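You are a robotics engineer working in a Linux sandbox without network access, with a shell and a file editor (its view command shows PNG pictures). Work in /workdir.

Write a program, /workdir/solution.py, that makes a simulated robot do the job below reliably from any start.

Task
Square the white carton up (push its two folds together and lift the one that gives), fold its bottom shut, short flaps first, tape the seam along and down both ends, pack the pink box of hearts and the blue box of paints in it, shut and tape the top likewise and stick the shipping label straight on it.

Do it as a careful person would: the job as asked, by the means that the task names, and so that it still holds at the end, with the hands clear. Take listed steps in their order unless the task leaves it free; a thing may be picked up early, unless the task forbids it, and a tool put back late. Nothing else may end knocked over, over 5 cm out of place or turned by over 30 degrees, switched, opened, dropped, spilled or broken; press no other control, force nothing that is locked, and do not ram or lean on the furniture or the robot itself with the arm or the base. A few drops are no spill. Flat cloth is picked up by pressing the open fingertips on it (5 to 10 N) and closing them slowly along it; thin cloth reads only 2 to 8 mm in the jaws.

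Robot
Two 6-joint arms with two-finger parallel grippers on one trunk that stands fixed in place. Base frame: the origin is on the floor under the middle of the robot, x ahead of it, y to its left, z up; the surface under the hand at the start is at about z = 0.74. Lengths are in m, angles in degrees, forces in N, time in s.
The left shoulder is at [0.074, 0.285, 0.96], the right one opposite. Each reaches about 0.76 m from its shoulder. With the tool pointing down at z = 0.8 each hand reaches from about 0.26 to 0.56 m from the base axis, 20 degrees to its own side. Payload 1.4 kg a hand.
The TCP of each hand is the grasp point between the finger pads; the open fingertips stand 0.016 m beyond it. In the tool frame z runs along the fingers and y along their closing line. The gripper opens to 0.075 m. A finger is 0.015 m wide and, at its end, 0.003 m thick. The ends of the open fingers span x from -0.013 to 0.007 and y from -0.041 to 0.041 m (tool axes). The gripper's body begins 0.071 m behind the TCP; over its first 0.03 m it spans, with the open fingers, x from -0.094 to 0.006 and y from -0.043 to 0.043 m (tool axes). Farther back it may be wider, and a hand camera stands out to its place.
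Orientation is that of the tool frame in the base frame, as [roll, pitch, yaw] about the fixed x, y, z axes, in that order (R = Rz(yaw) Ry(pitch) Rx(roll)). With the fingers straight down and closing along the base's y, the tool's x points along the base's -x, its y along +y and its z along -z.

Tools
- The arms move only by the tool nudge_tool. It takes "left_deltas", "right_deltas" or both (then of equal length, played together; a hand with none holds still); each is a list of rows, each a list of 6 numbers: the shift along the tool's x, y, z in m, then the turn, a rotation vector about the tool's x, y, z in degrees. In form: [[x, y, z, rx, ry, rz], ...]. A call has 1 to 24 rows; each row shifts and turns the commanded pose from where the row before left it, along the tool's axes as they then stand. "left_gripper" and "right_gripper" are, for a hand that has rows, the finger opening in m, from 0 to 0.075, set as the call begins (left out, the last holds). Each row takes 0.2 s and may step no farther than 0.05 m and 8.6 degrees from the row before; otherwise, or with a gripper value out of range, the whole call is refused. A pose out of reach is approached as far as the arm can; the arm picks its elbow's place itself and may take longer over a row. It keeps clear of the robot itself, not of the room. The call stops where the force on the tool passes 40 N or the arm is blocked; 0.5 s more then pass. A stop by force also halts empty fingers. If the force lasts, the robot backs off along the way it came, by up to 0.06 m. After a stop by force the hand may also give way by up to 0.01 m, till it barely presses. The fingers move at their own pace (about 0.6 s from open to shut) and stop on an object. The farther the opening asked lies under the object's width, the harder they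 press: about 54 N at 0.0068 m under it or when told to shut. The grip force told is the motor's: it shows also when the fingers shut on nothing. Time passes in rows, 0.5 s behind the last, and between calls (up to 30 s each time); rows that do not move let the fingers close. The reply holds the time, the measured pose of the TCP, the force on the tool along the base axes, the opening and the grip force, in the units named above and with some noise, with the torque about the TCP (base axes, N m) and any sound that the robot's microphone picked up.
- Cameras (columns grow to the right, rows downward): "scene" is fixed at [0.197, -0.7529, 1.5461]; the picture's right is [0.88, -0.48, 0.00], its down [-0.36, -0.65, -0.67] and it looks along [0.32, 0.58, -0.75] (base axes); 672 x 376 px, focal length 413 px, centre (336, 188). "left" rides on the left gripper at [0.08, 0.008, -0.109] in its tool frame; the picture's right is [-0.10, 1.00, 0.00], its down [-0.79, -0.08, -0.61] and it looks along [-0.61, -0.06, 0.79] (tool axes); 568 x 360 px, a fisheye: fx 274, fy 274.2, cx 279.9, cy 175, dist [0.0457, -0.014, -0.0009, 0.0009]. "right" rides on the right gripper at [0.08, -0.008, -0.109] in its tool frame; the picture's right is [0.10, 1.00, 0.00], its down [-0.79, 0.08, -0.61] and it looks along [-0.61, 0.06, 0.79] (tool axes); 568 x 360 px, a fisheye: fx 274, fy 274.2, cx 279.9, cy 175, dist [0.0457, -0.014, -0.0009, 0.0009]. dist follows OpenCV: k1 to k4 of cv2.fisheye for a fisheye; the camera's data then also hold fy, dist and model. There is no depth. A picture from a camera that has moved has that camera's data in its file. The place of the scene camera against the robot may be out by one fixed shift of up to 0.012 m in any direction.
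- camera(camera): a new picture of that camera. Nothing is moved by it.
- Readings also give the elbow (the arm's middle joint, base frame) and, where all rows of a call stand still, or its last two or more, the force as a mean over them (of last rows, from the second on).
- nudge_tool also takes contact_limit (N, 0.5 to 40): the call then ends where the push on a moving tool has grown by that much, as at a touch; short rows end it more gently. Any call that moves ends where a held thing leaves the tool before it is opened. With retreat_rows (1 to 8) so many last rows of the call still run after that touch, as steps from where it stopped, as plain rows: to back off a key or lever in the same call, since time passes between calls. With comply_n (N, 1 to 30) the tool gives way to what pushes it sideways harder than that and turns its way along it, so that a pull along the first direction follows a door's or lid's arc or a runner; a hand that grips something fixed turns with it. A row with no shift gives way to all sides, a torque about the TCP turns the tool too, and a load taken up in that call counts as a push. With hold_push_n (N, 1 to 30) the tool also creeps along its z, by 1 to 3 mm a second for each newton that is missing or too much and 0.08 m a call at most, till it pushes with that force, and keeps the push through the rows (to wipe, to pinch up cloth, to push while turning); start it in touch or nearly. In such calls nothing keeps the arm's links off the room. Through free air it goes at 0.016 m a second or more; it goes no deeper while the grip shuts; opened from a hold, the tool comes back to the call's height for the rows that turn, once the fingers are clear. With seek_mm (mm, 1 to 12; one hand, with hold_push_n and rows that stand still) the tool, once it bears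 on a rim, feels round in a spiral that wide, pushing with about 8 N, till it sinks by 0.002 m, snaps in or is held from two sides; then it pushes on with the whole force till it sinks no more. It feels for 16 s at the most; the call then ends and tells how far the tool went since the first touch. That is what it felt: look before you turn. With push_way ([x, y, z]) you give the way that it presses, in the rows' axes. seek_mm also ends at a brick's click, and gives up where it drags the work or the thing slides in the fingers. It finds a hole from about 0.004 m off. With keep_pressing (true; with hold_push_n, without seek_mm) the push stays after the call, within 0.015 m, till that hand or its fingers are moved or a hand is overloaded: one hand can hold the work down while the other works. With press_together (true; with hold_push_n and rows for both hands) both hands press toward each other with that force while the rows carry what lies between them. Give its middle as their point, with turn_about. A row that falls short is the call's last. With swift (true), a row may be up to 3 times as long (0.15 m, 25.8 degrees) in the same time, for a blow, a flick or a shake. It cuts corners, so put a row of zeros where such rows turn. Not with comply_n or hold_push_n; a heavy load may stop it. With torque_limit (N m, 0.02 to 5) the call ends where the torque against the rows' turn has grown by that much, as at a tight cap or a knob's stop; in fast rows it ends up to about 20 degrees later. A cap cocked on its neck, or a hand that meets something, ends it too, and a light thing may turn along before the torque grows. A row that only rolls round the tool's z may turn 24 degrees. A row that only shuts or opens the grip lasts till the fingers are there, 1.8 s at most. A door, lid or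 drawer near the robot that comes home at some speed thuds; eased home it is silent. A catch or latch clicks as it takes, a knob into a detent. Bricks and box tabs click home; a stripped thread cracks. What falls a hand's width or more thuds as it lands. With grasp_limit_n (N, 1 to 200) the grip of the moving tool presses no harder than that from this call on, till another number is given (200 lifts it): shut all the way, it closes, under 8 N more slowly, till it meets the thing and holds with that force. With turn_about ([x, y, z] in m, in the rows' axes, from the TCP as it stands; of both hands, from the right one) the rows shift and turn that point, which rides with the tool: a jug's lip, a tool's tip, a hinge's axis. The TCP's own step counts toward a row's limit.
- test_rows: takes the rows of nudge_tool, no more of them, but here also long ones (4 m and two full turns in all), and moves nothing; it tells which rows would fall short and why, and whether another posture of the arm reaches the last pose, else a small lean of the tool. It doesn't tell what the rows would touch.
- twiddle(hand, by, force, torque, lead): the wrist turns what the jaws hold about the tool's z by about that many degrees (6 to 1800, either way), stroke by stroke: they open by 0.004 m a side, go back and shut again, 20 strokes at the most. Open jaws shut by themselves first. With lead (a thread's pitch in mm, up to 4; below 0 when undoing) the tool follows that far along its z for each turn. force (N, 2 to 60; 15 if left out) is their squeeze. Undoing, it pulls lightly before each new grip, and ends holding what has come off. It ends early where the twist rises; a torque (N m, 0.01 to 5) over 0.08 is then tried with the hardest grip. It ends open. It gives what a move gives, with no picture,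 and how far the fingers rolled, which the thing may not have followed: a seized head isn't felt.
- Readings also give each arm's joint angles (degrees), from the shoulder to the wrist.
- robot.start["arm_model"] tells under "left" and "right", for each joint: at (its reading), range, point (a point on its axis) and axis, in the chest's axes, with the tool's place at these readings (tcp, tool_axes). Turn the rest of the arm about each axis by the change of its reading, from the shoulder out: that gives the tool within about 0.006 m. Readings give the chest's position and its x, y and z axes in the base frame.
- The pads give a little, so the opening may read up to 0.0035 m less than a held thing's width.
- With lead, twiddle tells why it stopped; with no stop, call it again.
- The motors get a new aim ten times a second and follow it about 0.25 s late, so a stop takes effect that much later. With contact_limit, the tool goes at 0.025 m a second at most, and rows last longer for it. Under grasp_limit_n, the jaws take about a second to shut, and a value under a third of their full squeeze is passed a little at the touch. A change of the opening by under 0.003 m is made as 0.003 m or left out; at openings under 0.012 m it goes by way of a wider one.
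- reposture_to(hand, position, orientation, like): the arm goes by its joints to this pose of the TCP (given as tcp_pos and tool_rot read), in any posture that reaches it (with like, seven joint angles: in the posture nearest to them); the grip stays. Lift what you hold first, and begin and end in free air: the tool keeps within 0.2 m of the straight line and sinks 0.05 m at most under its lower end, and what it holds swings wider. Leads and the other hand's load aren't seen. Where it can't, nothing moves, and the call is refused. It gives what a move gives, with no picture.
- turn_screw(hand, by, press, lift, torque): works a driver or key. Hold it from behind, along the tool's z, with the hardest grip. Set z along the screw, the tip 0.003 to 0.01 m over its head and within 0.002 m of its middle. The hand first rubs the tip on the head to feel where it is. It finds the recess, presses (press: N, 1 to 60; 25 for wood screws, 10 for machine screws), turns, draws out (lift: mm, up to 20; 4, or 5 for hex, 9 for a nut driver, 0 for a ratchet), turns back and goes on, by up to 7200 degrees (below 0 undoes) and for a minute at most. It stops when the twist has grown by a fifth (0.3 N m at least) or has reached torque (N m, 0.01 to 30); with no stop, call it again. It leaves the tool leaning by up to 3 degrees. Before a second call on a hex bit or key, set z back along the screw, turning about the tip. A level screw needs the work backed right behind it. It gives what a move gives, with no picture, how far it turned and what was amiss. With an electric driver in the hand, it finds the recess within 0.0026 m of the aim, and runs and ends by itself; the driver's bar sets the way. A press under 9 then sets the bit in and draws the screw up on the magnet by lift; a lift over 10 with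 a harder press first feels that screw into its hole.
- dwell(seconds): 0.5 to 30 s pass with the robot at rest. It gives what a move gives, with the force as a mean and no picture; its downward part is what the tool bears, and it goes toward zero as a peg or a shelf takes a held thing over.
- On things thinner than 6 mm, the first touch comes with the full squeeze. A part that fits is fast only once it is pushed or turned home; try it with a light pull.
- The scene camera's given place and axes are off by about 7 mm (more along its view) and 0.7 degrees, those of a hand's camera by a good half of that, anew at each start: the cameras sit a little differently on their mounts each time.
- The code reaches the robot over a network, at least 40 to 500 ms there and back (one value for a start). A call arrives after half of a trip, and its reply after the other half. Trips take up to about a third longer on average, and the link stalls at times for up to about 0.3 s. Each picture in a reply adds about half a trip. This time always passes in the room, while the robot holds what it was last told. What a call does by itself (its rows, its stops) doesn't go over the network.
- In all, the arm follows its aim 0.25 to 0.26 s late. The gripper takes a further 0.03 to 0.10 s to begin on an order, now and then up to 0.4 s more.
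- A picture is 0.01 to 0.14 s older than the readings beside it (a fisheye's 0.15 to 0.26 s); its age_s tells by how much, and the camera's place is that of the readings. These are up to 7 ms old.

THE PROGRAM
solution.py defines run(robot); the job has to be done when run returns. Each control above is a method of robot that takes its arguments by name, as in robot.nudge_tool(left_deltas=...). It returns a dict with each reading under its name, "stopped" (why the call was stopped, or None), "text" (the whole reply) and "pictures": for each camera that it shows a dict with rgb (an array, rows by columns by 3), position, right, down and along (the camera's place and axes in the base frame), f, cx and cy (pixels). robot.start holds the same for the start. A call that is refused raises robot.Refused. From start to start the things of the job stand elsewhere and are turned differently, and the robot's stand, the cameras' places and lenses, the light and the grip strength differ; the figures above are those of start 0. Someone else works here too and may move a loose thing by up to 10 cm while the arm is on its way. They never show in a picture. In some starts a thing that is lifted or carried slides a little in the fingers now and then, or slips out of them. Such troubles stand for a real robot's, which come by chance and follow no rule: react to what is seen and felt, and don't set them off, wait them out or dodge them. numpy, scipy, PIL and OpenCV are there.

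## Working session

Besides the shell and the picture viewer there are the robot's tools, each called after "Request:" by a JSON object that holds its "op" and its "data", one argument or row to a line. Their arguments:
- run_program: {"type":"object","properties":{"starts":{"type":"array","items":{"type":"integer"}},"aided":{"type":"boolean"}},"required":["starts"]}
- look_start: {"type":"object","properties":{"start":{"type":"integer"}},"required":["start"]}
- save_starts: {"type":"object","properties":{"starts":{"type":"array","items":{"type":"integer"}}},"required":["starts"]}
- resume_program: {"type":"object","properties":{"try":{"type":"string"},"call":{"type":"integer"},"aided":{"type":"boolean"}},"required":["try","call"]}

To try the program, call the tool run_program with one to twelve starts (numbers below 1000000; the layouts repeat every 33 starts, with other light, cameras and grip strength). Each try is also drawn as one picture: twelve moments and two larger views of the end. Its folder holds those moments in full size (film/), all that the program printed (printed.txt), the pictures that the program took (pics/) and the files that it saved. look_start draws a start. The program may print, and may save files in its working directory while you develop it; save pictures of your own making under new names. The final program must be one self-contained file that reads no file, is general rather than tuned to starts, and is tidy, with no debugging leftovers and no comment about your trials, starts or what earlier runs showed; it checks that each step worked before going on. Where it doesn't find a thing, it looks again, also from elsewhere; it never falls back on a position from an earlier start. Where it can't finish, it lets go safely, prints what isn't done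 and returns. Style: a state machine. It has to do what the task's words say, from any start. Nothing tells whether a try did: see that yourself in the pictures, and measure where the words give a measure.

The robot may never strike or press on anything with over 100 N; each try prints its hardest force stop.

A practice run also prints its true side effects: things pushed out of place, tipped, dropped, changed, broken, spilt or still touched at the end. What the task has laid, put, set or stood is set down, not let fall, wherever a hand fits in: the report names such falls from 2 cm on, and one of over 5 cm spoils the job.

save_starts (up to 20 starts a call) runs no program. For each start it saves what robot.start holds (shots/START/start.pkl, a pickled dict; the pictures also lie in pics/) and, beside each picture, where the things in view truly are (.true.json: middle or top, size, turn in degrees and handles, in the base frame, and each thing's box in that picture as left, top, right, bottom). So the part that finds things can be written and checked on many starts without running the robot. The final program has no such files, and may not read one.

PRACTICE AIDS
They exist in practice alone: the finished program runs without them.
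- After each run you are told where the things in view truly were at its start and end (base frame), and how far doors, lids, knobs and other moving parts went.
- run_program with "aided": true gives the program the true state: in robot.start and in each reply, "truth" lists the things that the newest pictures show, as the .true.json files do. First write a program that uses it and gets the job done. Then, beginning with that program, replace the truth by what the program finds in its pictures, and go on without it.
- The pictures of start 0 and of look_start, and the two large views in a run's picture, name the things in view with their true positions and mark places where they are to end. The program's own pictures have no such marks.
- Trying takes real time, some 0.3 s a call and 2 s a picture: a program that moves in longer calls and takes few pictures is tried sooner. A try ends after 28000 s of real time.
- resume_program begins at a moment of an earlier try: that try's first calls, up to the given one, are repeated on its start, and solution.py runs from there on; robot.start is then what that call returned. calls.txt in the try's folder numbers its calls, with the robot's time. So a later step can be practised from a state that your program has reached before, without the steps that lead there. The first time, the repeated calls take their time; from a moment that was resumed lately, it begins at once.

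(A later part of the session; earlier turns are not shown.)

```bash
cd /workdir && cat src/h_carrying.py
```

```text
# ---------------------------------------------------------------- carrying the boxes and the gun

HOVER, CARRY = 0.04, 0.045
GUN_GRASPS = [(tilt, backward) for backward in (False, True) for tilt in range(0, 33 if backward else 49, 8)]
PARKING = vec(0.36, -0.54, 65)  # about where the gun lies handy for taping
# By the side from which a fallen gun's handle is taken: the pitch and roll at which a hand can set it down.
RIGHTING = {0: [(0, 0)], 90: [(0, -25)], 270: [(0, 25)], 180: [(-21, -100), (-6, 100)]}


@dataclass
class Grip:
    """How a thing is taken, and the load that it is in its own frame, whose origin lies at a height."""
    opening: float
    widths: np.ndarray
    squeeze: float
    height: float
    load: Load


def box_grip(name, size):
    middle = size[2] / 2 * Z
    return Grip(OPEN, size[1:], 15, TABLE, Load(name, 0.7, middle, beads(middle - 0.042 * X, middle + 0.042 * X, 0.024, 5)))


GRIPS = {name: box_grip(name, size) for name, (size, _) in BOXES.items()}
GRIPS['gun'] = Grip(0.06, vec(0.021, 0.03), 200, GUN_HEIGHT, Load('gun', 4.5, vec(0.075, 0.02, 0), np.vstack([
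    beads((-0.09, 0, 0), (0.03, 0, 0), 0.017, 5), beads((0.15, -0.015, 0), GUN_ROLLER, 0.028, 2),
    [(*GUN_ROLL + 0.03 * heading(angle), 0.03) for angle in range(0, 360, 45)]])))


def outline(size):
    """Points round a footprint."""
    faces = box_faces((*-size[:2] / 2, 0), (*size[:2] / 2, TABLE - 0.1))[-1:]
    return np.vstack([faces[0], edge_points(faces, np.full(4, 7))[0]])


def raised(aim, distance):
    """The aim moved as nearly upward as it can be without the jaws brushing what lies between them."""
    return aim.by(distance * unit(Z - aim.R[2, 1] * aim.R[:, 1]))


class Carrier:
    """Picks things up and sets them down with one hand."""

    def __init__(self, scene, hand):
        self.scene, self.rig, self.arm = scene, scene.rig, scene.rig.arms[hand]
        self.homes = {}

    def go(self, way, **options):
        self.rig.move(**{self.arm.name: way}, **options)

    def grasp_cost(self, name, grasp):
        return self.scene.aim_cost(self.arm, [grasp], GRIPS[name].opening, (name, 'sheet', 'table'))

    def pick(self, name, planner):
        """Takes a thing by the grasp that a planner gives first, once it is seen to lie under the hand."""
        for _ in range(4):
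            place, plan = self.scene.places[name], planner()
            self.hover(name, plan[0])
            if self.scene.still_at(name, place, 0.008, [self.arm]):
                break
        else:
            raise Setback(f'the {name} does not keep still')
        found = self.scene.places[name]
        grasp = plan[0].by((found - place) * LEVEL)
        self.homes.setdefault(name, found)
        self.arm.way_back = name, grasp, found
        self.seize(name, grasp, at_height(found, GRIPS[name].height), turn(Z, place[2]))
        return plan

    def hover(self, name, grasp):
        self.rig.travel(**{self.arm.name: raised(grasp, HOVER)}, jaws={self.arm.name: GRIPS[name].opening})

    def seize(self, name, grasp, origin, axes):
        """Lifts a thing whose own frame lies at an origin, with these axes."""
        arm, grip = self.arm, GRIPS[name]
        self.go(raised(grasp, 0.025))
        self.go(grasp, times=2)
        self.rig.grip(grip.squeeze, **{arm.name: 0})
        self.scene.forget(name)
        if np.abs(arm.gap - grip.widths).min() > 0.007:
            raise Setback(f'the {name} is not in the jaws')
        origin, axes = (origin - arm.p) @ arm.R, grasp.R.T @ axes
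        arm.load = replace(grip.load, centre=origin + axes @ grip.load.centre, spheres=placed(grip.load.spheres, origin, axes))
        self.go(grasp.by(CARRY * Z), free=True)

    def let_go(self, release, opening):
        self.go(release.by(0.012 * Z), times=2)
        self.go(release.by(-0.002 * Z), gain=0)
        self.arm.load = None
        self.go(release, gain=0)
        self.rig.grip(**{self.arm.name: opening})

    def put(self, name, release, spot):
        self.rig.travel(**{self.arm.name: release.by(CARRY * Z)})
        self.let_go(release, GRIPS[name].opening)
        self.go(raised(release, 0.06), free=True)
        self.scene.note(name, spot)
        if name == 'gun' and self.scene.fallen_gun:
            self.scene.forget(name)
        else:
            self.scene.find(name, [self.arm])

    def put_down(self):
        """Sets what the hand holds down where it was taken, or where it can lie better."""
        if self.arm.load and self.arm.load.name in GRIPS:
            self.put(*self.arm.way_back)


def box_grasp(name, place, flip, tilt, lean=0, offset=0.0, base=TABLE):
    """The jaws across a box, tilted along it and leant across it, off its middle toward the hand's camera."""
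    top = at_height(place, base + BOXES[name][0][2] - 0.004) - offset * heading(place[2] + flip)
    return Aim(top, turn(Z, place[2] + flip) @ turn(X, lean) @ tool(0, tilt), ZERO)


class Boxes(Carrier):
    """Takes the boxes out of the way, and later into the carton."""
    lower_height = BOXES[PACKING_ORDER[0]][0][2]

    def best_grasp(self, name, place, flip, tilt, offset=0.0):
        grasps = [(abs(lean) / 10, box_grasp(name, place, flip, tilt, lean, offset)) for lean in (0, -8, 8, -18, 18)]
        return min(((cost + self.grasp_cost(name, grasp), grasp) for cost, grasp in grasps), key=lambda pair: pair[0])

    def intrusion(self, name, place, keep_out):
        """How far a box at this place reaches into a block, beyond the table, or too near other things."""
        points = posed(outline(BOXES[name][0]), place)
        return max(-keep_out.distance(points).min(), self.scene.front + 0.015 - points[:, 0].min(),
                   points[:, 1].max() - self.scene.left_end + 0.005, 0.025 - self.scene.room(points, [name]).min())

    def plan_shift(self, name, keep_out):
        """Grasps that take a box from its place to a handy one outside a block."""
        place = self.scene.places[name]

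        def spot_cost(spot):
            reach = norm((spot - shoulder(1))[:2])
            return (60 * max(self.intrusion(name, spot, keep_out), 0) + 12 * max(reach - 0.42, 0.2 - reach, 0)
                    + spot[0] + spot[1] + abs(spot[2] + 60) / 300)

        spots = [vec(*spot) for spot in product(np.arange(self.scene.front + 0.04, 0.6, 0.02),
                                                np.arange(0.18, 0.44, 0.016), range(-90, 1, 18))]
        plans, spots = [], sorted(spots, key=spot_cost)[:30:3]
        for flip, tilt in product((0, 180), range(-20, 51, 10)):
            cost, grasp = self.best_grasp(name, place, flip, tilt)
            for spot, spot_flip in product(spots, (0, 180)) if np.isfinite(cost) else ():
                release_cost, release = self.best_grasp(name, spot, spot_flip, tilt)
                plans.append((cost + release_cost + abs(tilt) / 40 + 2 * spot_cost(spot), grasp, release, spot))
        return cheapest(plans, f'the {name} is out of reach')

    def shift(self, name, keep_out):
        self.put(name, *self.pick(name, partial(self.plan_shift, name, keep_out))[1:])

    def plan_packing(self, name):
        """A grasp and a release in the carton. The lower box is held so that the camera passes outside the flap."""
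        carton, lower = self.scene.carton, name == PACKING_ORDER[0]
        base = TABLE + 2 * CARD + (0 if lower else self.lower_height)
        offset, plans = 0.022 if lower else 0.01, []
        for flip, tilt in product((0, 180), (-7, -2, 4) if lower else (-7, 0, 6)):
            cost, grasp = self.best_grasp(name, self.scene.places[name], flip, tilt, offset)
            release = box_grasp(name, carton.state[:3], 0, min(tilt, -5) if lower else tilt, 0, offset, base)
            plans.append((cost + abs(tilt - (-7 if lower else 2)) / 10, grasp, release))
        return cheapest(plans, f'the {name} cannot be taken upright')

    def pack(self, name):
        release = self.pick(name, partial(self.plan_packing, name))[1]
        width = self.arm.gap
        if name == PACKING_ORDER[0]:
            self.lower_height = max(BOXES[name][0][1:], key=lambda side: abs(side - width))
        heights = np.linspace(self.scene.carton.rim[2] + LONG_FLAP + 0.055, release.p[2] + 0.025, 5)
        way = [self.arm.eased(replace(release, p=at_height(release.p, z))) for z in heights]
        self.rig.travel(left=way[0])
        self.go(way[0])
        self.go(way[1:], step=0.015)
        self.let_go(self.arm.eased(release), width + 0.016)
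        self.go(way[::-1], step=0.02, free=True)


def gun_grasp(place, tilt, backward=False):
    return Aim(at_height(place, GUN_HEIGHT), tool(place[2] + 180 * backward, tilt), ZERO)


def carried(aim, p, R):
    """An aim in a thing's own frame, when the thing has this pose."""
    return replace(aim, p=p + R @ aim.p, R=R @ aim.R)


def clash_with_gun(held):
    """The cost of a hand's nearness to the roll and the nose, for a grasp in the gun's frame."""
    return 200 * max(-0.002 - sphere_gap(placed(hand_spheres(0.06), held.p, held.R), GRIPS['gun'].load.spheres[5:]), 0)


class Gun(Carrier):
    """Turns the gun so that it can be taken for taping, which is with the hand's camera over the roll."""

    def plan_move(self, spots, spot_cost):
        place, plans = self.scene.places['gun'], []
        for tilt, backward in GUN_GRASPS:
            grasp = gun_grasp(place, tilt, backward)
            cost = self.grasp_cost('gun', grasp) + abs(tilt - 8) / 40
            for spot in spots if np.isfinite(cost) else ():
                release = gun_grasp(spot, tilt, backward)
                plans.append((cost + self.grasp_cost('gun', release) + spot_cost(spot), grasp, release, spot))
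        return cheapest(plans, 'the gun is out of reach')

    def parking_cost(self, spot):
        roll, nose = posed(np.array([GUN_ROLL, GUN_ROLLER]), spot)
        astray = max(self.scene.front + 0.07 - roll[0], -0.52 - roll[1], roll[1] + 0.43, nose[1] + 0.35,
                     0.05 - self.scene.room(at_height(nose, TABLE), ['gun']), 0)
        margin = self.arm.margin(*(gun_grasp(spot, slant, True).by(up * Z) for slant in (-10, 14) for up in (0, 0.06)))
        return 100 * astray + max(16 - margin, 0) / 4 + abs(spot[2] - PARKING[2]) / 100

    def turn_round(self):
        spots = sorted((vec(*spot) for spot in product(np.arange(0.28, 0.46, 0.02), np.arange(-0.6, -0.47, 0.02),
                                                       range(40, 90, 6))), key=self.parking_cost)[:24]
        self.rig.travel(left=aside('left'))
        self.put('gun', *self.pick('gun', partial(self.plan_move, spots, self.parking_cost))[1:])

    def lies_handy(self):
        return self.parking_cost(self.scene.places['gun']) < 3

    def plan_taking(self, slant):
        grasp = gun_grasp(self.scene.places['gun'], slant, True)
        return cheapest([(self.grasp_cost('gun', grasp), grasp)], 'the gun does not lie handy')

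    def take(self, slant):
        self.pick('gun', partial(self.plan_taking, slant))

    def is_home(self):
        off = self.scene.places['gun'] - self.homes.get('gun', self.scene.places['gun'])
        return norm(off[:2]) < 0.02 and abs(wrap(off[2])) < 10

    def put_back(self):
        self.put('gun', *self.pick('gun', partial(self.plan_move, [self.homes['gun']], lambda spot: 0))[1:])


class Retrieval:
    """Brings a gun that has fallen a step nearer to lying flat at its parking place, with the hand that can."""

    def __init__(self, scene):
        self.scene, self.rig = scene, scene.rig
        self.guns = {name: Gun(scene, name) for name in SIDES}
        self.p, self.R = scene.fallen_gun or gun_pose(np.insert(scene.places['gun'], [2, 3, 3], 0))

    def grasps(self, gun, side):
        """Grasps on the handle from one of its sides, each with how it lies in the gun's frame once the jaws have shut."""
        for along, flip, tilt in product((-0.005, -0.03), (0, 180), range(-60, 61, 12)):
            held = Aim(along * X, turn(X, side) @ tool(flip, tilt), ZERO)
            leant = [(abs(lean) / 10, carried(held, self.p, self.R @ turn(X, lean))) for lean in (0, -10, 10, -20, 20)]
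            leant = [(cost + abs(grasp.R[2, 1]) + gun.grasp_cost('gun', grasp), grasp) for cost, grasp in leant
                     if abs(grasp.R[2, 1]) < 0.75 and grasp.R[2, 2] < -0.4 and clash_with_gun(held) < 2]
            cost, grasp = min(leant, key=lambda pair: pair[0], default=(np.inf, None))
            if np.isfinite(cost):
                yield cost + abs(tilt) / 40 + clash_with_gun(held), held, grasp

    def landings(self, arm, pitch, roll):
        """Poses on the free part of the table in which the gun just touches it, so tilted."""
        states = vec(*product(np.arange(0.24, 0.6, 0.04), np.arange(-0.6, 0.3, 0.04), [0], range(5, 360, 20), [pitch], [roll]))
        p, R = gun_pose(states)
        hull, reach = p[:, None] + GUN_HULL @ np.swapaxes(R, 1, 2), norm((p - shoulder(arm.side))[:, :2])
        middle = p + R @ GRIPS['gun'].load.centre
        free = (hull[..., 0].min(1) > self.scene.front - 0.05) & (middle[:, 0] > self.scene.front + 0.07) & \
               (hull[..., 1].min(1) > -0.72) & (self.scene.room(hull, ['gun']).min(1) > 0.03) & (reach < 0.62)
        costs = (20 * np.maximum(0.26 - reach, 0) + 6 * norm(p[:, :2] - PARKING[:2]) + 2 * (abs(roll) > 45)
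                 + np.abs(wrap(states[:, 3] - PARKING[2])) / 120 + 8 * np.maximum(self.scene.front + 0.02 - hull[..., 0].min(1), 0))
        return zip(costs[free], states[free][:, [0, 1, 3]], p[free], R[free])

    def handing_cost(self, spot):
        """How badly the right hand can take the gun from a spot where it lies flat."""
        return min(self.guns['right'].grasp_cost('gun', gun_grasp(spot, tilt, backward))
                   for tilt, backward in GUN_GRASPS[::2])

    def plan(self):
        options, plans = [], [(np.inf,)]
        for gun, (side, tilts) in product(self.guns.values(), RIGHTING.items()):
            grasps = list(self.grasps(gun, side))
            for spot_cost, *landing in (each for tilt in tilts if grasps for each in self.landings(gun.arm, *tilt)):
                options += [(spot_cost + cost, gun, held, grasp, *landing) for cost, held, grasp in grasps]
        for least, gun, held, grasp, spot, p, R in sorted(options, key=lambda option: option[0]):
            if least > plans[-1][0]:
                break
            release = carried(held, p, R)
            cost = least + self.scene.aim_cost(gun.arm, [release], 0.04, ['gun'])
            if cost < plans[-1][0] and gun.arm is self.rig.left and R[2, 2] > 0.5:
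                cost += self.handing_cost(spot)
            if cost < plans[-1][0]:
                plans.append((cost, gun, held, grasp, release, spot))
        return cheapest(plans, 'the fallen gun is out of reach')

    def carry_out(self):
        gun, held, grasp, *landing = self.plan()
        other = self.rig.other(gun.arm)
        self.rig.travel(**{other.name: aside(other.name)})
        self.scene.fallen_gun, gun.arm.way_back = (self.p, self.R), ('gun', *landing)
        gun.hover('gun', grasp)
        gun.seize('gun', grasp, self.p, grasp.R @ held.R.T)
        gun.put_down()
```

```bash
cd /workdir && cat src/z_job.py
```

```text
# ---------------------------------------------------------------- the job

STEPS = ['carton squared up', 'bottom taped', 'boxes packed', 'top taped', 'label stuck on', 'gun put back']
MOST_TRIES, MOST_VISITS = 5, 24
CLASPABLE = 0.068  # the widest slot between the long flaps that the open jaws can straddle


class Job:
    """The state machine. Each state is a method that does a step, checks it and names the next state."""

    def __init__(self, robot):
        self.rig = Rig(robot)
        self.left, self.right = self.rig.left, self.rig.right
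        self.scene = Scene(self.rig)
        self.boxes, self.gun = Boxes(self.scene, 'left'), Gun(self.scene, 'right')
        self.handling, self.folding = Handling(self.scene), Folding(self.scene)
        self.labelling, self.taping = Labelling(self.scene), None
        self.done, self.abandoned = set(), False
        self.strips = Counter()

    def survey(self):
        self.scene.survey()
        return 'clear_work_place'

    def clear_work_place(self):
        keep_out = Block(vec(self.handling.sheet_goal()[0], -0.05, TABLE), vec(0.3, 0.63, 1))
        in_the_way = [name for name in BOXES
                      if keep_out.distance(posed(outline(BOXES[name][0]), self.scene.places[name])).min() < -0.012]
        if not in_the_way:
            return 'place_sheet'
        self.rig.travel(right=rest('right'))
        self.boxes.shift(max(in_the_way, key=lambda name: self.scene.places[name][1]), keep_out)
        return 'clear_work_place'

    def place_sheet(self):
        if self.handling.sheet_lies_well():
            return 'open_sheet'
        self.handling.slide_sheet(self.handling.sheet_goal())
        return 'place_sheet'

    def open_sheet(self):
        tube = self.handling.lift_fold()
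        if tube is None:
            return 'place_sheet'
        self.look_at_tube(tube)
        return 'square_up'

    def look_at_tube(self, expected):
        return self.scene.measure([expected], (0.008, 0.012, 3, 10, 0.1, 0.1, 0.1, 0.1), [self.right])

    def square_up(self):
        corner = self.scene.carton.state[3]
        if corner < 10:
            self.scene.flatten()
            return 'place_sheet'
        if 76 < corner < 104:
            self.done.add('carton squared up')
            return 'stand_up'
        self.look_at_tube(self.handling.over_bend(self.scene.carton))
        return 'square_up'

    def look_at_carton(self, expected, flap_doubt=4, views=None):
        return self.scene.measure([expected], (0.012, 0.012, 5, 8, *[flap_doubt] * 4), [self.left, self.right], views)

    def look_from_above(self, expected):
        self.folding.hover(expected)
        return self.look_at_carton(expected)

    def stand_up(self):
        goal = self.handling.turning_place()
        if not self.lies_within(goal, 0.045, 12):
            self.look_at_tube(self.handling.shift(self.scene.carton, goal))
            return 'square_up'
        self.look_from_above(self.handling.stand_up(self.scene.carton))
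        return 'close_carton'

    def lies_within(self, goal, distance, angle):
        off = self.scene.carton.state[:3] - goal
        return np.abs(off[:2]).max() < distance and abs(off[2]) < angle

    def close_carton(self):
        """Picks the next step at the upper end, by how its flaps stand."""
        carton = self.scene.carton
        goal = self.handling.closing_place(carton.stance)
        if carton.flaps[2:].min() >= 36:
            self.taping = Taping.planned(self.scene)
            ready = self.lies_within(goal, 0.008, 2.5) or self.taping.leeway() > 1.4 and self.lies_within(goal, 0.03, 8)
            return 'take_gun' if ready else 'place_carton'
        if not self.lies_within(goal, 0.018, 6):
            return 'place_carton'
        if carton.flaps[2:].min() >= 14:
            one_down = carton.flaps[2:].max() > 42 and np.ptp(carton.slot) < CLASPABLE
            return 'clasp_long_flaps' if one_down else 'press_long_flaps'
        return 'fold_long_flaps' if carton.flaps[:2].min() > 40 else 'fold_short_flaps'

    def place_carton(self):
        carton = self.scene.carton
        self.look_from_above(self.handling.shift(carton, self.handling.closing_place(carton.stance)))
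        return 'close_carton'

    def fold_short_flaps(self):
        self.folding.short_flaps(self.scene.carton)
        if self.look_at_carton(self.scene.carton.folded(SHORT_IN), 10).flaps[:2].min() < 40:
            raise Setback('a short flap has not stayed folded')
        return 'close_carton'

    def fold_long_flaps(self):
        expected = self.folding.long_flaps(self.scene.carton)
        if self.look_at_carton(expected, 8).flaps[2:].min() < 14:
            raise Setback('a long flap has not stayed folded')
        return 'close_carton'

    def press_long_flaps(self):
        self.folding.press_long_flaps(self.scene.carton)
        if self.look_at_carton(self.scene.carton.folded(ALL_IN), 10).flaps[2:].max() < 36:
            raise Setback('the long flaps have not stayed down')
        return 'close_carton'

    def clasp_long_flaps(self):
        self.folding.clasp(self.scene.carton)
        self.folding.unclasp()
        if self.look_at_carton(self.scene.carton.folded(ALL_IN), 6).flaps[2:].min() < 36:
            raise Setback('a long flap has not stayed down')
        return 'close_carton'

    def take_gun(self):
        if not self.gun.lies_handy():
            self.gun.turn_round()
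            return 'take_gun'
        self.folding.clasp(self.scene.carton)
        self.gun.take(self.taping.slant)
        return 'tape'

    def fetch_gun(self):
        """Lays the gun flat and handy again after a fall."""
        if not self.scene.fallen_gun:
            with suppress(OutOfReach):
                self.gun.turn_round()
                return 'recover'
        Retrieval(self.scene).carry_out()
        return 'recover'

    def tape(self):
        self.taping.lay()
        self.gun.put_down()
        return 'check_tape'

    def check_tape(self):
        views = self.scene.views_of_ends([])
        carton = self.look_at_carton(self.scene.carton.folded(SHUT), 2, views)
        end = 'bottom' if carton.stance == 'bottom up' else 'top'
        lengths = tape_lengths(carton, views)
        if (lengths < LEAST_TAPE).any():
            lengths = tape_lengths(carton, self.scene.views_of_ends(views))
        print(f'Tape at the {end}, on the right wall, the seam and the left wall:', lengths.round(3), 'm')
        self.strips[end] += 1
        if (lengths < LEAST_TAPE).any():
            return 'give_up' if self.strips[end] == MOST_TRIES else 'close_carton'
        self.done.add(f'{end} taped')
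        return 'turn_over' if end == 'bottom' else 'peel_label'

    def turn_over(self):
        goal = self.handling.turning_place()
        if not self.lies_within(goal, 0.022, 6):
            self.look_at_carton(self.handling.shift(self.scene.carton, goal))
            return 'turn_over'
        self.look_from_above(self.handling.turn_over(self.scene.carton))
        return 'pack'

    def pack(self):
        if len(self.scene.packed) == len(PACKING_ORDER):
            self.done.add('boxes packed')
            self.look_from_above(self.scene.carton)
            return 'close_carton'
        name = PACKING_ORDER[len(self.scene.packed)]
        self.rig.travel(right=rest('right'))
        self.boxes.pack(name)
        if not self.scene.in_carton(name, self.left):
            raise Setback(f'the {name} is not in the carton')
        return 'pack'

    def peel_label(self):
        self.labelling.peel()
        if self.labelling.on_feeder():
            self.left.load = None
            raise Setback('the label has stayed on its feeder')
        return 'lay_label'

    def lay_label(self):
        self.labelling.lay()
        return 'smooth_label'

    def smooth_label(self):
        self.labelling.smooth()
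        return 'check_label'

    def check_label(self):
        found = self.labelling.on_carton()
        if found is None:
            self.labelling.laid = False
            return 'peel_label' if self.labelling.on_feeder() else 'give_up'
        print('The label is turned by {} degrees and lies {:.3f} m from its goal.'.format(*found))
        if abs(found[0]) > STRAIGHT:
            return 'give_up'
        self.done.add('label stuck on')
        return 'put_gun_back'

    def put_gun_back(self):
        if not self.gun.is_home():
            self.gun.put_back()
            return 'put_gun_back'
        self.done.add('gun put back')
        return 'finish'

    def finish(self):
        self.rig.draw_back()
        self.rig.travel(rest('left'), rest('right'), jaws=dict.fromkeys(SIDES, OPEN))
        return None

    def give_up(self):
        """Leaves the carton as it is and tidies up; if that is what fails, only lets go."""
        tidying, self.abandoned = self.abandoned or 'label stuck on' in self.done, True
        return 'let_go' if tidying or not self.scene.surveyed else 'recover'

    def let_go(self):
        for action in (self.rig.draw_back, self.boxes.put_down, self.gun.put_down, self.finish):
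            with suppress(*TROUBLES):
                action()

    def recover(self):
        """Takes the hands clear, sets down what they hold, and looks how things stand now."""
        self.rig.draw_back()
        if self.right.load:
            self.rig.travel(left=aside('left'))
        for carrier in (self.boxes, self.gun):
            carrier.put_down()
        if not self.scene.surveyed:
            return 'survey'
        self.rig.travel(rest('left'), rest('right'))
        self.scene.take_stock()
        return self.next_step()

    def next_step(self):
        carton, done = self.scene.carton, self.done
        if self.scene.fallen_gun or not (self.gun.is_home() or self.gun.lies_handy()):
            return 'fetch_gun'
        if self.abandoned or 'label stuck on' in done:
            return 'put_gun_back'
        if carton is None:
            return 'clear_work_place'
        if carton.stance == 'lying':
            return 'square_up'
        if carton.stance == 'bottom up' and 'bottom taped' in done:
            return 'turn_over'
        if carton.stance == 'upright' and 'boxes packed' not in done:
            return 'pack'
        if 'top taped' in done:
            return 'lay_label' if self.left.load else 'smooth_label' if self.labelling.laid else 'peel_label'
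        return 'check_tape' if carton.flaps[2:].min() > 75 else 'close_carton'

    def enter(self, state):
        return getattr(self, state)()

    def work(self, state='survey'):
        visits, failures = Counter(), Counter()
        while state:
            visits[state] += 1
            if visits[state] > MOST_VISITS or failures[state] >= MOST_TRIES:
                visits, failures, state = Counter(), Counter(), 'give_up'
            try:
                following = self.enter(state)
                failures[state] = 0
            except TROUBLES as trouble:
                print(f'{state}: {trouble}')
                if isinstance(trouble, Slipped) and trouble.name in GRIPS:
                    self.scene.places[trouble.name] = trouble.point * LEVEL
                failures[state] += 1
                following = 'recover'
            state = following
        missing = [step for step in STEPS if step not in self.done]
        print('Not done: ' + ', '.join(missing) if missing else 'The job is done.')


def run(robot):
    Job(robot).work()
```

```bash
cd /workdir && cat src/g_scene.py src/e_things.py
```

```text
# ---------------------------------------------------------------- what is where

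# Poses (x, y, z, bearing, tilt, roll) of the left and right hand from which the table is first looked over.
SURVEY = [((0.36, 0.23, 0.90, -80, 5, -90), (0.31, -0.19, 0.90, -60, 30, -65)),
          ((0.44, -0.05, 0.95, -5, 35, 45), (0.36, -0.46, 0.90, -35, 10, -45)),
          ((0.42, 0.24, 0.91, 35, 40, 90), (0.45, -0.10, 1.00, 70, 35, 35)),
          ((0.50, 0.25, 0.98, -20, 20, 40), (0.47, -0.43, 0.93, 35, 30, 100)),
          ((0.34, 0.37, 0.88, -55, 5, -65), (0.48, -0.20, 0.94, -10, 15, 45)),
          ((0.49, 0.19, 0.94, -50, 40, -60), (0.47, -0.44, 0.94, -65, 30, 25)),
          ((0.28, 0.11, 0.92, -60, 30, -70), (0.48, -0.16, 0.90, 20, 35, 95)),
          ((0.44, 0.20, 0.99, 35, 30, -30), (0.45, -0.51, 0.92, -60, 20, 20)),
          ((0.47, 0.23, 0.91, 35, 5, -35), (0.44, -0.59, 0.95, -30, 25, 55))]


def pose_aim(pose):
    return Aim(vec(*pose[:3]), tool(*pose[3:]))


def rest(name):
    """Where a hand waits, out of the way of the other."""
    return pose_aim((0.36, 0.34 * SIDES[name], 0.95, 0, 15, 0))


def aside(name):
    """Where a hand waits while the other reaches over to its side."""
    return pose_aim((0.34, 0.45 * SIDES[name], 0.98, 25 * SIDES[name], 40, 0))


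class Scene:
    """Where the things were last seen, and the ways to look for them."""

    def __init__(self, rig):
        self.rig = rig
        self.places = {}
        self.carton = self.carton_to_be = self.fallen_gun = None
        self.packed = []
        self.front = self.left_end = None
        self.surveyed = False

    def note(self, name, place):
        self.places[name] = place
        self.rig.obstacles[name] = block_at(place, *ROOM[name])

    def note_carton(self, carton):
        self.carton = carton
        self.rig.obstacles['carton'] = bounding(carton.shape(carton.state), carton.state[2])

    def flatten(self):
        """Takes the carton for a flat sheet again."""
        self.carton = None
        self.forget('carton')
        self.find('sheet', self.rig.arms.values())

    def forget(self, name):
        self.rig.obstacles.pop(name, None)

    def take_stock(self):
        """Looks for what a setback may have left elsewhere: things that have left a hand unseen, and the carton."""
        arms = list(self.rig.arms.values())
        if 'gun' not in self.rig.obstacles:
            self.find_fallen_gun()
        if self.carton is None:
            self.find('sheet', arms)
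        else:
            views, middle = [self.rig.look('scene')], self.carton.rim - 0.04 * Z
            for arm in arms:
                views = self.look_again(arm, middle, views)
            cartons = [each for carton in (self.carton, self.carton_to_be) if carton for each in carton.variants()]
            self.measure(cartons, (0.02, 0.02, 8, 10, *[0.1 if self.carton.stance == 'lying' else 10] * 4), arms, views)
        for name in set(BOXES) - set(self.rig.obstacles) - set(self.packed):
            if not self.in_carton(name, self.rig.left):
                self.find(name, [self.rig.left])

    def find_fallen_gun(self):
        """Finds the gun however it lies. Unless that is flat on the table, its pose is kept for setting it right."""
        rig, middle, views = self.rig, at_height(self.places['gun'], TABLE + 0.04), [self.rig.look('scene')]
        for attempt in range(6):
            views = self.look_again(rig.left if attempt % 2 and middle[1] > -0.3 else rig.right, middle, views)
            state, support = fit_fallen_gun(views, middle, self.carton.rim[2] - TABLE)
            p, R = gun_pose(state)
            if support > WELL_SEEN:
                middle = p + 0.04 * R[:, 0]
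                if attempt > 1:
                    break
        else:
            raise Setback('the gun was not found')
        self.places['gun'] = state[[0, 1, 3]]
        self.fallen_gun = None if R[2, 2] > cos(12) and state[2] < 0.012 else (p, R)
        if self.fallen_gun:
            rig.obstacles['gun'] = bounding(p + GUN_HULL @ R.T, state[3])
        else:
            self.find('gun', [rig.right, rig.left][:1 + (p[1] > -0.3)], views)

    def room(self, points, ignore=()):
        """How far points are from the robot's body and from the things on the table."""
        blocks = [block for name, block in self.rig.obstacles.items() if name not in ('table', *ignore)]
        return np.min([block.distance(points) for block in blocks + ROBOT_BODY], 0)

    def aim_cost(self, arm, aims, gap, ignore):
        """How badly aims suit an arm, by its joints' range and by the things that it comes near."""
        margin = arm.margin(*aims, aims[0].by(0.06 * Z))
        if margin < 3:
            return np.inf
        room = self.rig.room(arm.spheres(np.array([arm.angles(aim) for aim in aims]), gap), ignore).min()
        return max(12 - margin, 0) / 10 + 200 * max(0.008 - room, 0)

    def survey(self):
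        rig, views = self.rig, []
        rig.obstacles['unknown'] = Block(vec(0.6, 0, TABLE), vec(0.9, 2, 0.18))
        for poses in SURVEY:
            rig.travel(*map(pose_aim, poses))
            views += [rig.look('left'), rig.look('right')]
        views.append(rig.look('scene'))
        rig.balance(views)
        marks = calibrate(rig, views)
        self.front, self.left_end = find_table(views)
        for name in FINDERS:
            self.find(name, rig.arms.values(), views=views)
        self.forget('unknown')
        rig.obstacles['leaflet'] = find_leaflet(marks, [rig.obstacles[name] for name in FINDERS])
        self.surveyed = True

    def pictures(self, point):
        return [self.rig.look(camera) for camera in ['scene'] + [name for name, arm in self.rig.arms.items()
                                                                 if arm.faces(point)]]

    def look_again(self, arm, point, views, way=None):
        self.rig.travel(**{arm.name: self.rig.vantage(arm, point, views, way)}, jaws={arm.name: OPEN})
        return views + [self.rig.look(arm.name)]

    def past_carton(self, views, place):
        """The views without what the carton hides of the table round a place."""
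        if self.carton is None or place is None:
            return views
        return [view.behind(self.carton.shape(self.carton.state), at_height(place, TABLE)) for view in views]

    def find(self, name, free=(), views=None, doubt=0.0015):
        """Finds a loose thing, first near where it was. Free hands go to look from elsewhere if need be."""
        last, free = self.places.get(name), list(free)
        views = views or self.pictures(at_height(last, TABLE))

        def allowed(points, reach):
            inside = anywhere(points) if last is None else near(last, reach)(points)
            return inside & ~near(self.places['gun'], 0.14)(points) if name in BOXES else inside

        for attempt in range(5):
            found = FINDERS[name](self.past_carton(views, last), partial(allowed, reach=0.13 + 0.1 * attempt), last)
            if found.support > WELL_SEEN and found.doubt[:2].max() < doubt:
                self.note(name, found.state)
                return found.state
            if not free:
                break
            centre = found.state if last is None or attempt % 2 else last
            views = self.look_again(free[attempt % len(free)], at_height(centre, TABLE), views)
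        if name in GRIPS:
            self.forget(name)
        raise Setback(f'the {name} was not found')

    def still_at(self, name, place, tolerance, free):
        """Whether a thing lies where it was, seen without taking a hand away."""
        aims = [arm.aim for arm in free]
        shift = self.find(name, free, doubt=max(tolerance / 5, 0.0015)) - place
        stayed = all(arm.aim is aim for arm, aim in zip(free, aims))
        return stayed and norm(shift[:2]) < tolerance and abs(wrap(shift[2], 180)) < 500 * tolerance

    def measure(self, cartons, spread, free, views=None):
        """Fits the carton to new pictures, starting from the ways it may be, then from guesses round those."""
        middle, spread = cartons[0].rim - 0.04 * Z, vec(*spread)
        views, guesses = views or self.pictures(middle), cartons

        def fitted(carton, shift=0.0):
            found = fit(carton.shape, carton.state + shift, spread, views, 'card')
            return found.support, found.doubt[:2].max(), replace(carton, state=found.state)

        for attempt in range(4):
            fits = sorted(map(fitted, guesses), key=lambda each: -each[0])
            for k, noise in enumerate(self.rig.random.normal(size=(6 + 8 * attempt, len(spread)))):
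                if max(each[0] for each in fits) < PLAINLY_SEEN:
                    fits.append(fitted(fits[k % min(3, len(guesses))][2] if len(cartons) > 1 else cartons[0],
                                       (1.5 + attempt) * noise * spread))
            support, doubt, carton = max(fits, key=lambda each: each[0])
            if support > WELL_SEEN and doubt < 0.0012:
                self.note_carton(carton)
                self.carton_to_be = None
                return carton
            views, guesses = self.look_again(free[attempt % len(free)], middle, views), [carton] + cartons
        raise Setback('the carton is not as expected')

    def in_carton(self, name, arm):
        """Whether a box's colour shows inside the open carton; it is then noted as packed."""
        carton, views = self.carton, []
        if carton is None or carton.stance != 'upright':
            return False
        points = np.array([carton.at(along, across, -0.05) for along in np.arange(-0.095, 0.1, 0.003)
                           for across in np.arange(-0.066, 0.07, 0.003)])
        for attempt in range(3):
            view = self.look_again(arm, carton.rim, views, -Z)[-1] if attempt or not arm.faces(carton.rim) \
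                else self.rig.look(arm.name)
            rays = points - view.position
            seen = view.shows(points) & (meets(carton.shape(carton.state), view.position, unit(rays)) > norm(rays))
            coloured = view.sample(likeness(view, BOXES[name][1]), view.project(points[seen])) > 0.5
            if coloured.sum() > 40:
                self.packed.append(name)
                return True
            views.append(view)
        return False

    def views_of_ends(self, views):
        """More pictures that show the carton's top and both its end walls."""
        views = views + [self.rig.look('scene')]
        for arm in self.rig.arms.values():
            outward = -arm.side * self.carton.u
            points = self.carton.strip(HALF_LENGTH * outward, HALF_LENGTH * outward - 0.07 * Z)
            for _ in range(3):
                views = self.look_again(arm, points.mean((0, 1)), views, unit(-outward - 0.7 * Z))
                if views[-1].shows(points).mean() > 0.97:
                    break
        return views


# ---------------------------------------------------------------- the things

LENGTH, WIDTH, HEIGHT, CARD = 0.2, 0.14, 0.1, 0.0035
LONG_FLAP, SHORT_FLAP = 0.07, 0.066
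SHEET = vec(LENGTH + WIDTH + CARD, HEIGHT + 2 * LONG_FLAP, 0.011)
BOXES = {'pink box': (vec(0.115, 0.055, 0.04), 'red'), 'blue box': (vec(0.12, 0.048, 0.035), 'blue')}
PACKING_ORDER = list(BOXES)
LABEL = vec(0.1, 0.06, 0)
FEEDER = vec(0.12, 0.118, 0.075)
FEEDER_BEHIND_LABEL = 0.033

# The gun's frame has its origin where the handle is gripped, x toward the roller and z up as it lies.
GUN_HEIGHT = TABLE + 0.029
GUN_ROLLER, GUN_ROLL = vec(0.192, -0.029, 0), vec(0.088, 0.0275, 0)
GUN_FACES = np.vstack([box_faces((-0.1, -0.0105, -0.015), (0.027, 0.0105, 0.015)),
                       disc_faces(GUN_ROLL + 0.025 * Z, 0.037)])
GUN_HULL = np.vstack([*GUN_FACES[:2], *(disc_faces(middle + z * Z, radius)[:, 1] for z in (-0.029, 0.027)
                                        for middle, radius in ((GUN_ROLL, 0.051), (GUN_ROLLER, 0.014)))])
GUN_RESTS = vec((0, 0), (0, 180), (-21, -90), (47, -90), (-6, 90))  # pitch and roll: on either side, or on an edge


def block_at(place, size, shift=ZERO):
    """The block of a thing that stands on the table, reaching down into it."""
    return Block(at_height(place, TABLE + size[2] - 0.2) + turn(Z, place[2]) @ shift, at_height(size, 0.4), place[2])


def anywhere(points):
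    return (np.abs(points[..., 1] + 0.1) < 0.65) & (points[..., 0] < 0.78)


def near(place, distance):
    return lambda points: norm(points[..., :2] - place[:2]) < distance


def sheet_shape(place):
    """The two upper panels of the flat carton."""
    left, crease, right = vec(-SHEET[0] / 2, 0, 0.006), vec(WIDTH - SHEET[0] / 2, 0, 0.011), vec(SHEET[0] / 2, 0, 0.011)
    half = SHEET[1] / 2 * Y
    return posed(np.array([quad(left, half, crease - left), quad(crease, half, right - crease)]) + TABLE * Z, place)


def find_sheet(views, allowed, last):
    """The flat carton's middle, and the bearing from its short upper panel to its long one."""
    slit = np.array([(u, w * side, TABLE + 0.01) for u in np.linspace(-0.036, -0.024, 9)
                     for w in np.linspace(0.06, 0.11, 10) for side in (1, -1)])

    def slit_darkness(found):
        points = posed(slit, found.state)
        shades = [view.sample(view.rgb, view.project(points))[view.shows(points), 1] for view in views]
        return np.mean([1 - np.percentile(s, 15) / np.percentile(s, 85) for s in shades if len(s) > 40] or 0)

    guess = search(views, [('white', TABLE + 0.01, rectangle(*SHEET[:2], 0.03))], 0.25, allowed)
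    fits = [best_fit(sheet_shape, [guess, last], (0.01, 0.01, 4), views, 'white')]
    fits.append(fit(sheet_shape, fits[0].state - np.sign(fits[0].state[2] + 90) * 180 * Z, (0.01, 0.01, 4), views, 'white'))
    return max(fits, key=slit_darkness)


def box_shape(size):
    return lambda place: posed(box_faces((*-size[:2] / 2, TABLE), (*size[:2] / 2, TABLE + size[2])), place)


def find_box(name, views, allowed, last):
    """A box with its white label up; one that has fallen may show a plain face instead."""
    size, colour = BOXES[name]

    def border(along, across):
        return rectangle(*size[:2] + 0.004, 0.03)(along, across) - 2 * within(along, across, *size[:2] - 0.012)

    def found(size, layers):
        return best_fit(box_shape(size), [search(views, layers, 0.1, allowed), last], (0.008, 0.008, 8), views, colour)

    fits = [found(size, [(colour, TABLE + size[2] - 0.002, border),
                         ('white', TABLE + size[2], rectangle(*size[:2] - 0.014, 0.008))])]
    if fits[0].support < WELL_SEEN:
        fits += [found(each, [(colour, TABLE + each[2], rectangle(*each[:2], 0.03))]) for each in (size, size[[0, 2, 1]])]
    return max(fits, key=lambda each: each.support)


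def gun_shape(place):
    return posed(GUN_FACES + GUN_HEIGHT * Z, place)


def find_gun(views, allowed, last):
    def core(along, across):
        radius = np.hypot(along - GUN_ROLL[0], across - GUN_ROLL[1])
        return 2.0 * (radius < 0.036) - (radius < 0.054)

    layers = [('red', GUN_HEIGHT + 0.026, core),
              ('red', GUN_HEIGHT + 0.012, lambda along, across: rectangle(0.12, 0.026)(along + 0.038, across))]
    guess = search(views, layers, 0.15, allowed, range(0, 360, 5))
    return best_fit(gun_shape, [guess, last], (0.008, 0.008, 5), views, 'red')


def gun_pose(state):
    """The gun's origin and axes for (x, y, the gap under it, bearing, pitch, roll); the state may be a stack."""
    R = Rotation.from_euler('ZYX', state[..., 3:], degrees=True).as_matrix()
    return state[..., :3] + (TABLE - (R[..., 2, :] @ GUN_HULL.T).min(-1))[..., None] * Z, R


def gun_colours(states, views, images):
    """For handle, hub and roll at these states: how much of their colour shows in images of red and of tape,
    and how much of them is in view."""
    ring = np.array([heading(angle) for angle in range(0, 360, 60)])
    points = np.vstack([np.linspace(-0.088 * X, 0.015 * X, 6), GUN_ROLL + 0.026 * Z + 0.022 * ring,
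                        GUN_ROLL + 0.046 * ring, GUN_ROLLER])
    p, R = gun_pose(states)
    points, total, weight = points @ np.swapaxes(R, 1, 2) + p[:, None], 0, 1.0
    for view, image in zip(views, images):
        red, tape, free = np.moveaxis(view.sample(image, view.project(points)), -1, 0)
        facing = np.clip(3 * (unit(view.position - p) * R[:, :, 2]).sum(1), 0, 1)[:, None]
        shown = free * np.c_[np.full((len(p), 6), 1.5), np.repeat(facing, 6, 1), np.full((len(p), 7), 0.7)]
        total += (shown * np.c_[red[:, :12], np.maximum(tape, facing * red)[:, 12:]]).sum(1)
        weight += shown.sum(1)
    return total, weight


def fit_fallen_gun(views, around, carton_height):
    """The gun's state however it lies, on the table or on the carton, and how well its colours show there."""
    random = np.random.default_rng(0)
    sharp = [np.dstack([likeness(view, 'red'), likeness(view, 'tape'), np.float32(view.free)]) for view in views]
    kinds = vec(*((*around[:2], base, bearing, *rest) for base in (0, carton_height) for bearing in range(0, 360, 45)
                  for rest in GUN_RESTS[:2 if base else None]))[:, None]
    states = kinds + random.uniform(-1, 1, (len(kinds), 900, 6)) * vec(0.25, 0.25, 0, 23, 0, 0)
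    for scale in 0.8 ** np.arange(12):
        images = [cv2.GaussianBlur(image, (0, 0), 2 + 9 * scale ** 2) for image in sharp]
        states[..., 2] = np.abs(states[..., 2])
        shown, in_view = np.moveaxis([gun_colours(each, views, images) for each in states], 1, 0)
        unsteady = np.tanh(norm((states - kinds) / vec(np.inf, np.inf, 0.03, np.inf, 30, 30)))
        scores = (shown - 0.6 * (1 - scale) * in_view) / len(views) - 0.8 * unsteady
        best = np.take_along_axis(states, np.argsort(-scores)[:, :6, None], 1)
        jitter = scale * random.normal(size=(len(kinds), 150, 6)) * vec(0.02, 0.02, 0.003, 14, 6, 8)
        states = np.hstack([best, np.repeat(best, 25, 1) + jitter])
    return best[scores.max(1).argmax(), 0], (shown / in_view).flat[scores.argmax()]


def fallen_gun_shape(state):
    p, R = gun_pose(state)
    return p + GUN_FACES @ R.T


def refit_fallen_gun(views, state):
    """Fits the gun's outline from a rough state, or, unless that fits plainly better, from the nearest way to rest."""
    resting = np.r_[state[:2], state[2] * (state[2] > 0.06), state[3], GUN_RESTS[norm(wrap(GUN_RESTS - state[4:])).argmin()]]
    fits = [fit(fallen_gun_shape, guess, (0.012, 0.012, loose / 1000, 8, loose, loose), views, 'red')
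            for guess, loose in ((resting, 1), (state, 8))]
    return fits[int(fits[1].support > fits[0].support + 0.08)]


def label_shape(z):
    return lambda place: posed(box_faces((*-LABEL[:2] / 2, z), (*LABEL[:2] / 2, z))[-1:], place)


def find_label(views, allowed, last):
    """The label on its feeder: its middle, and the bearing from its free end into the feeder."""
    z = TABLE + FEEDER[2]

    def surround(along, across):
        return within(along - FEEDER_BEHIND_LABEL, across, *FEEDER[1::-1]) - 2.0 * within(along, across, *LABEL[:2])

    layers = [('white', z, rectangle(*LABEL[:2])), ('dark', z, surround)]
    guess = search(views, layers, 0.12, allowed, range(-75, 76, 5))
    return best_fit(label_shape(z), [guess, last], (0.008, 0.008, 6), views, 'white')


def find_table(views):
    """Where the wooden table begins ahead of the robot, and where it ends on the left."""
    grid = table_grid(TABLE, 0.004)
    warmth, weight = fused(views, lambda view: view.rgb @ np.float32([1, 0, -0.6]), grid)
    xs, ys = grid[0, :, 0], grid[:, 0, 1]
    ahead = np.median(warmth[np.abs(ys + 0.1) < 0.45], 0)
    front = xs[2 + np.argmax((ahead[4:] - ahead[:-4]) * (xs[2:-2] < 0.42) * (xs[2:-2] > 0.14))]
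    redness = fused(views, lambda view: view.rgb @ np.float32([1, -1, 0]), grid)[0]
    across = np.median(redness[:, np.abs(xs - front - 0.17) < 0.15], 1)
    return front, ys[3 + np.argmax((across[:-6] - across[6:]) * (ys[3:-3] > 0.25))]


def find_leaflet(marks, things):
    """A block round the marks that stand above the table and belong to none of the things."""
    above = (marks[:, 2] > TABLE + 0.02) & (marks[:, 2] < TABLE + 0.2) & (np.abs(marks[:, 0] - 0.72) < 0.2)
    marks = marks[above & (np.abs(marks[:, 1] + 0.2) < 0.45) & np.all([b.distance(marks) > 0.03 for b in things], 0)]
    for reach in (0.3, 0.28):
        marks = marks[norm((marks - np.median(marks, 0)) * vec(2.5, 1, 0)) < reach]
    bearing = -np.degrees(np.linalg.lstsq(np.c_[marks[:, 1:], np.ones(len(marks))], marks[:, 0], rcond=None)[0][0])
    low, high = np.percentile(marks @ turn(Z, bearing), [2, 98], axis=0) + np.outer([-1, 1], vec(0.025, 0.05, 0))
    return Block(at_height(turn(Z, bearing) @ (low + high) / 2, TABLE), at_height(high - low, 0.54), bearing)


FINDERS = {'sheet': find_sheet, 'gun': find_gun, 'label': find_label, **{name: partial(find_box, name) for name in BOXES}}

# The size of the block that each thing fills, and the shift of its middle from the thing's place.
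ROOM = {'sheet': (SHEET, ZERO), 'gun': (vec(0.31, 0.125, 0.058), vec(0.055, 0.016, 0)),
        'label': (FEEDER + 0.02 * X, (FEEDER_BEHIND_LABEL - 0.01) * X), **{name: (BOXES[name][0], ZERO) for name in BOXES}}
```

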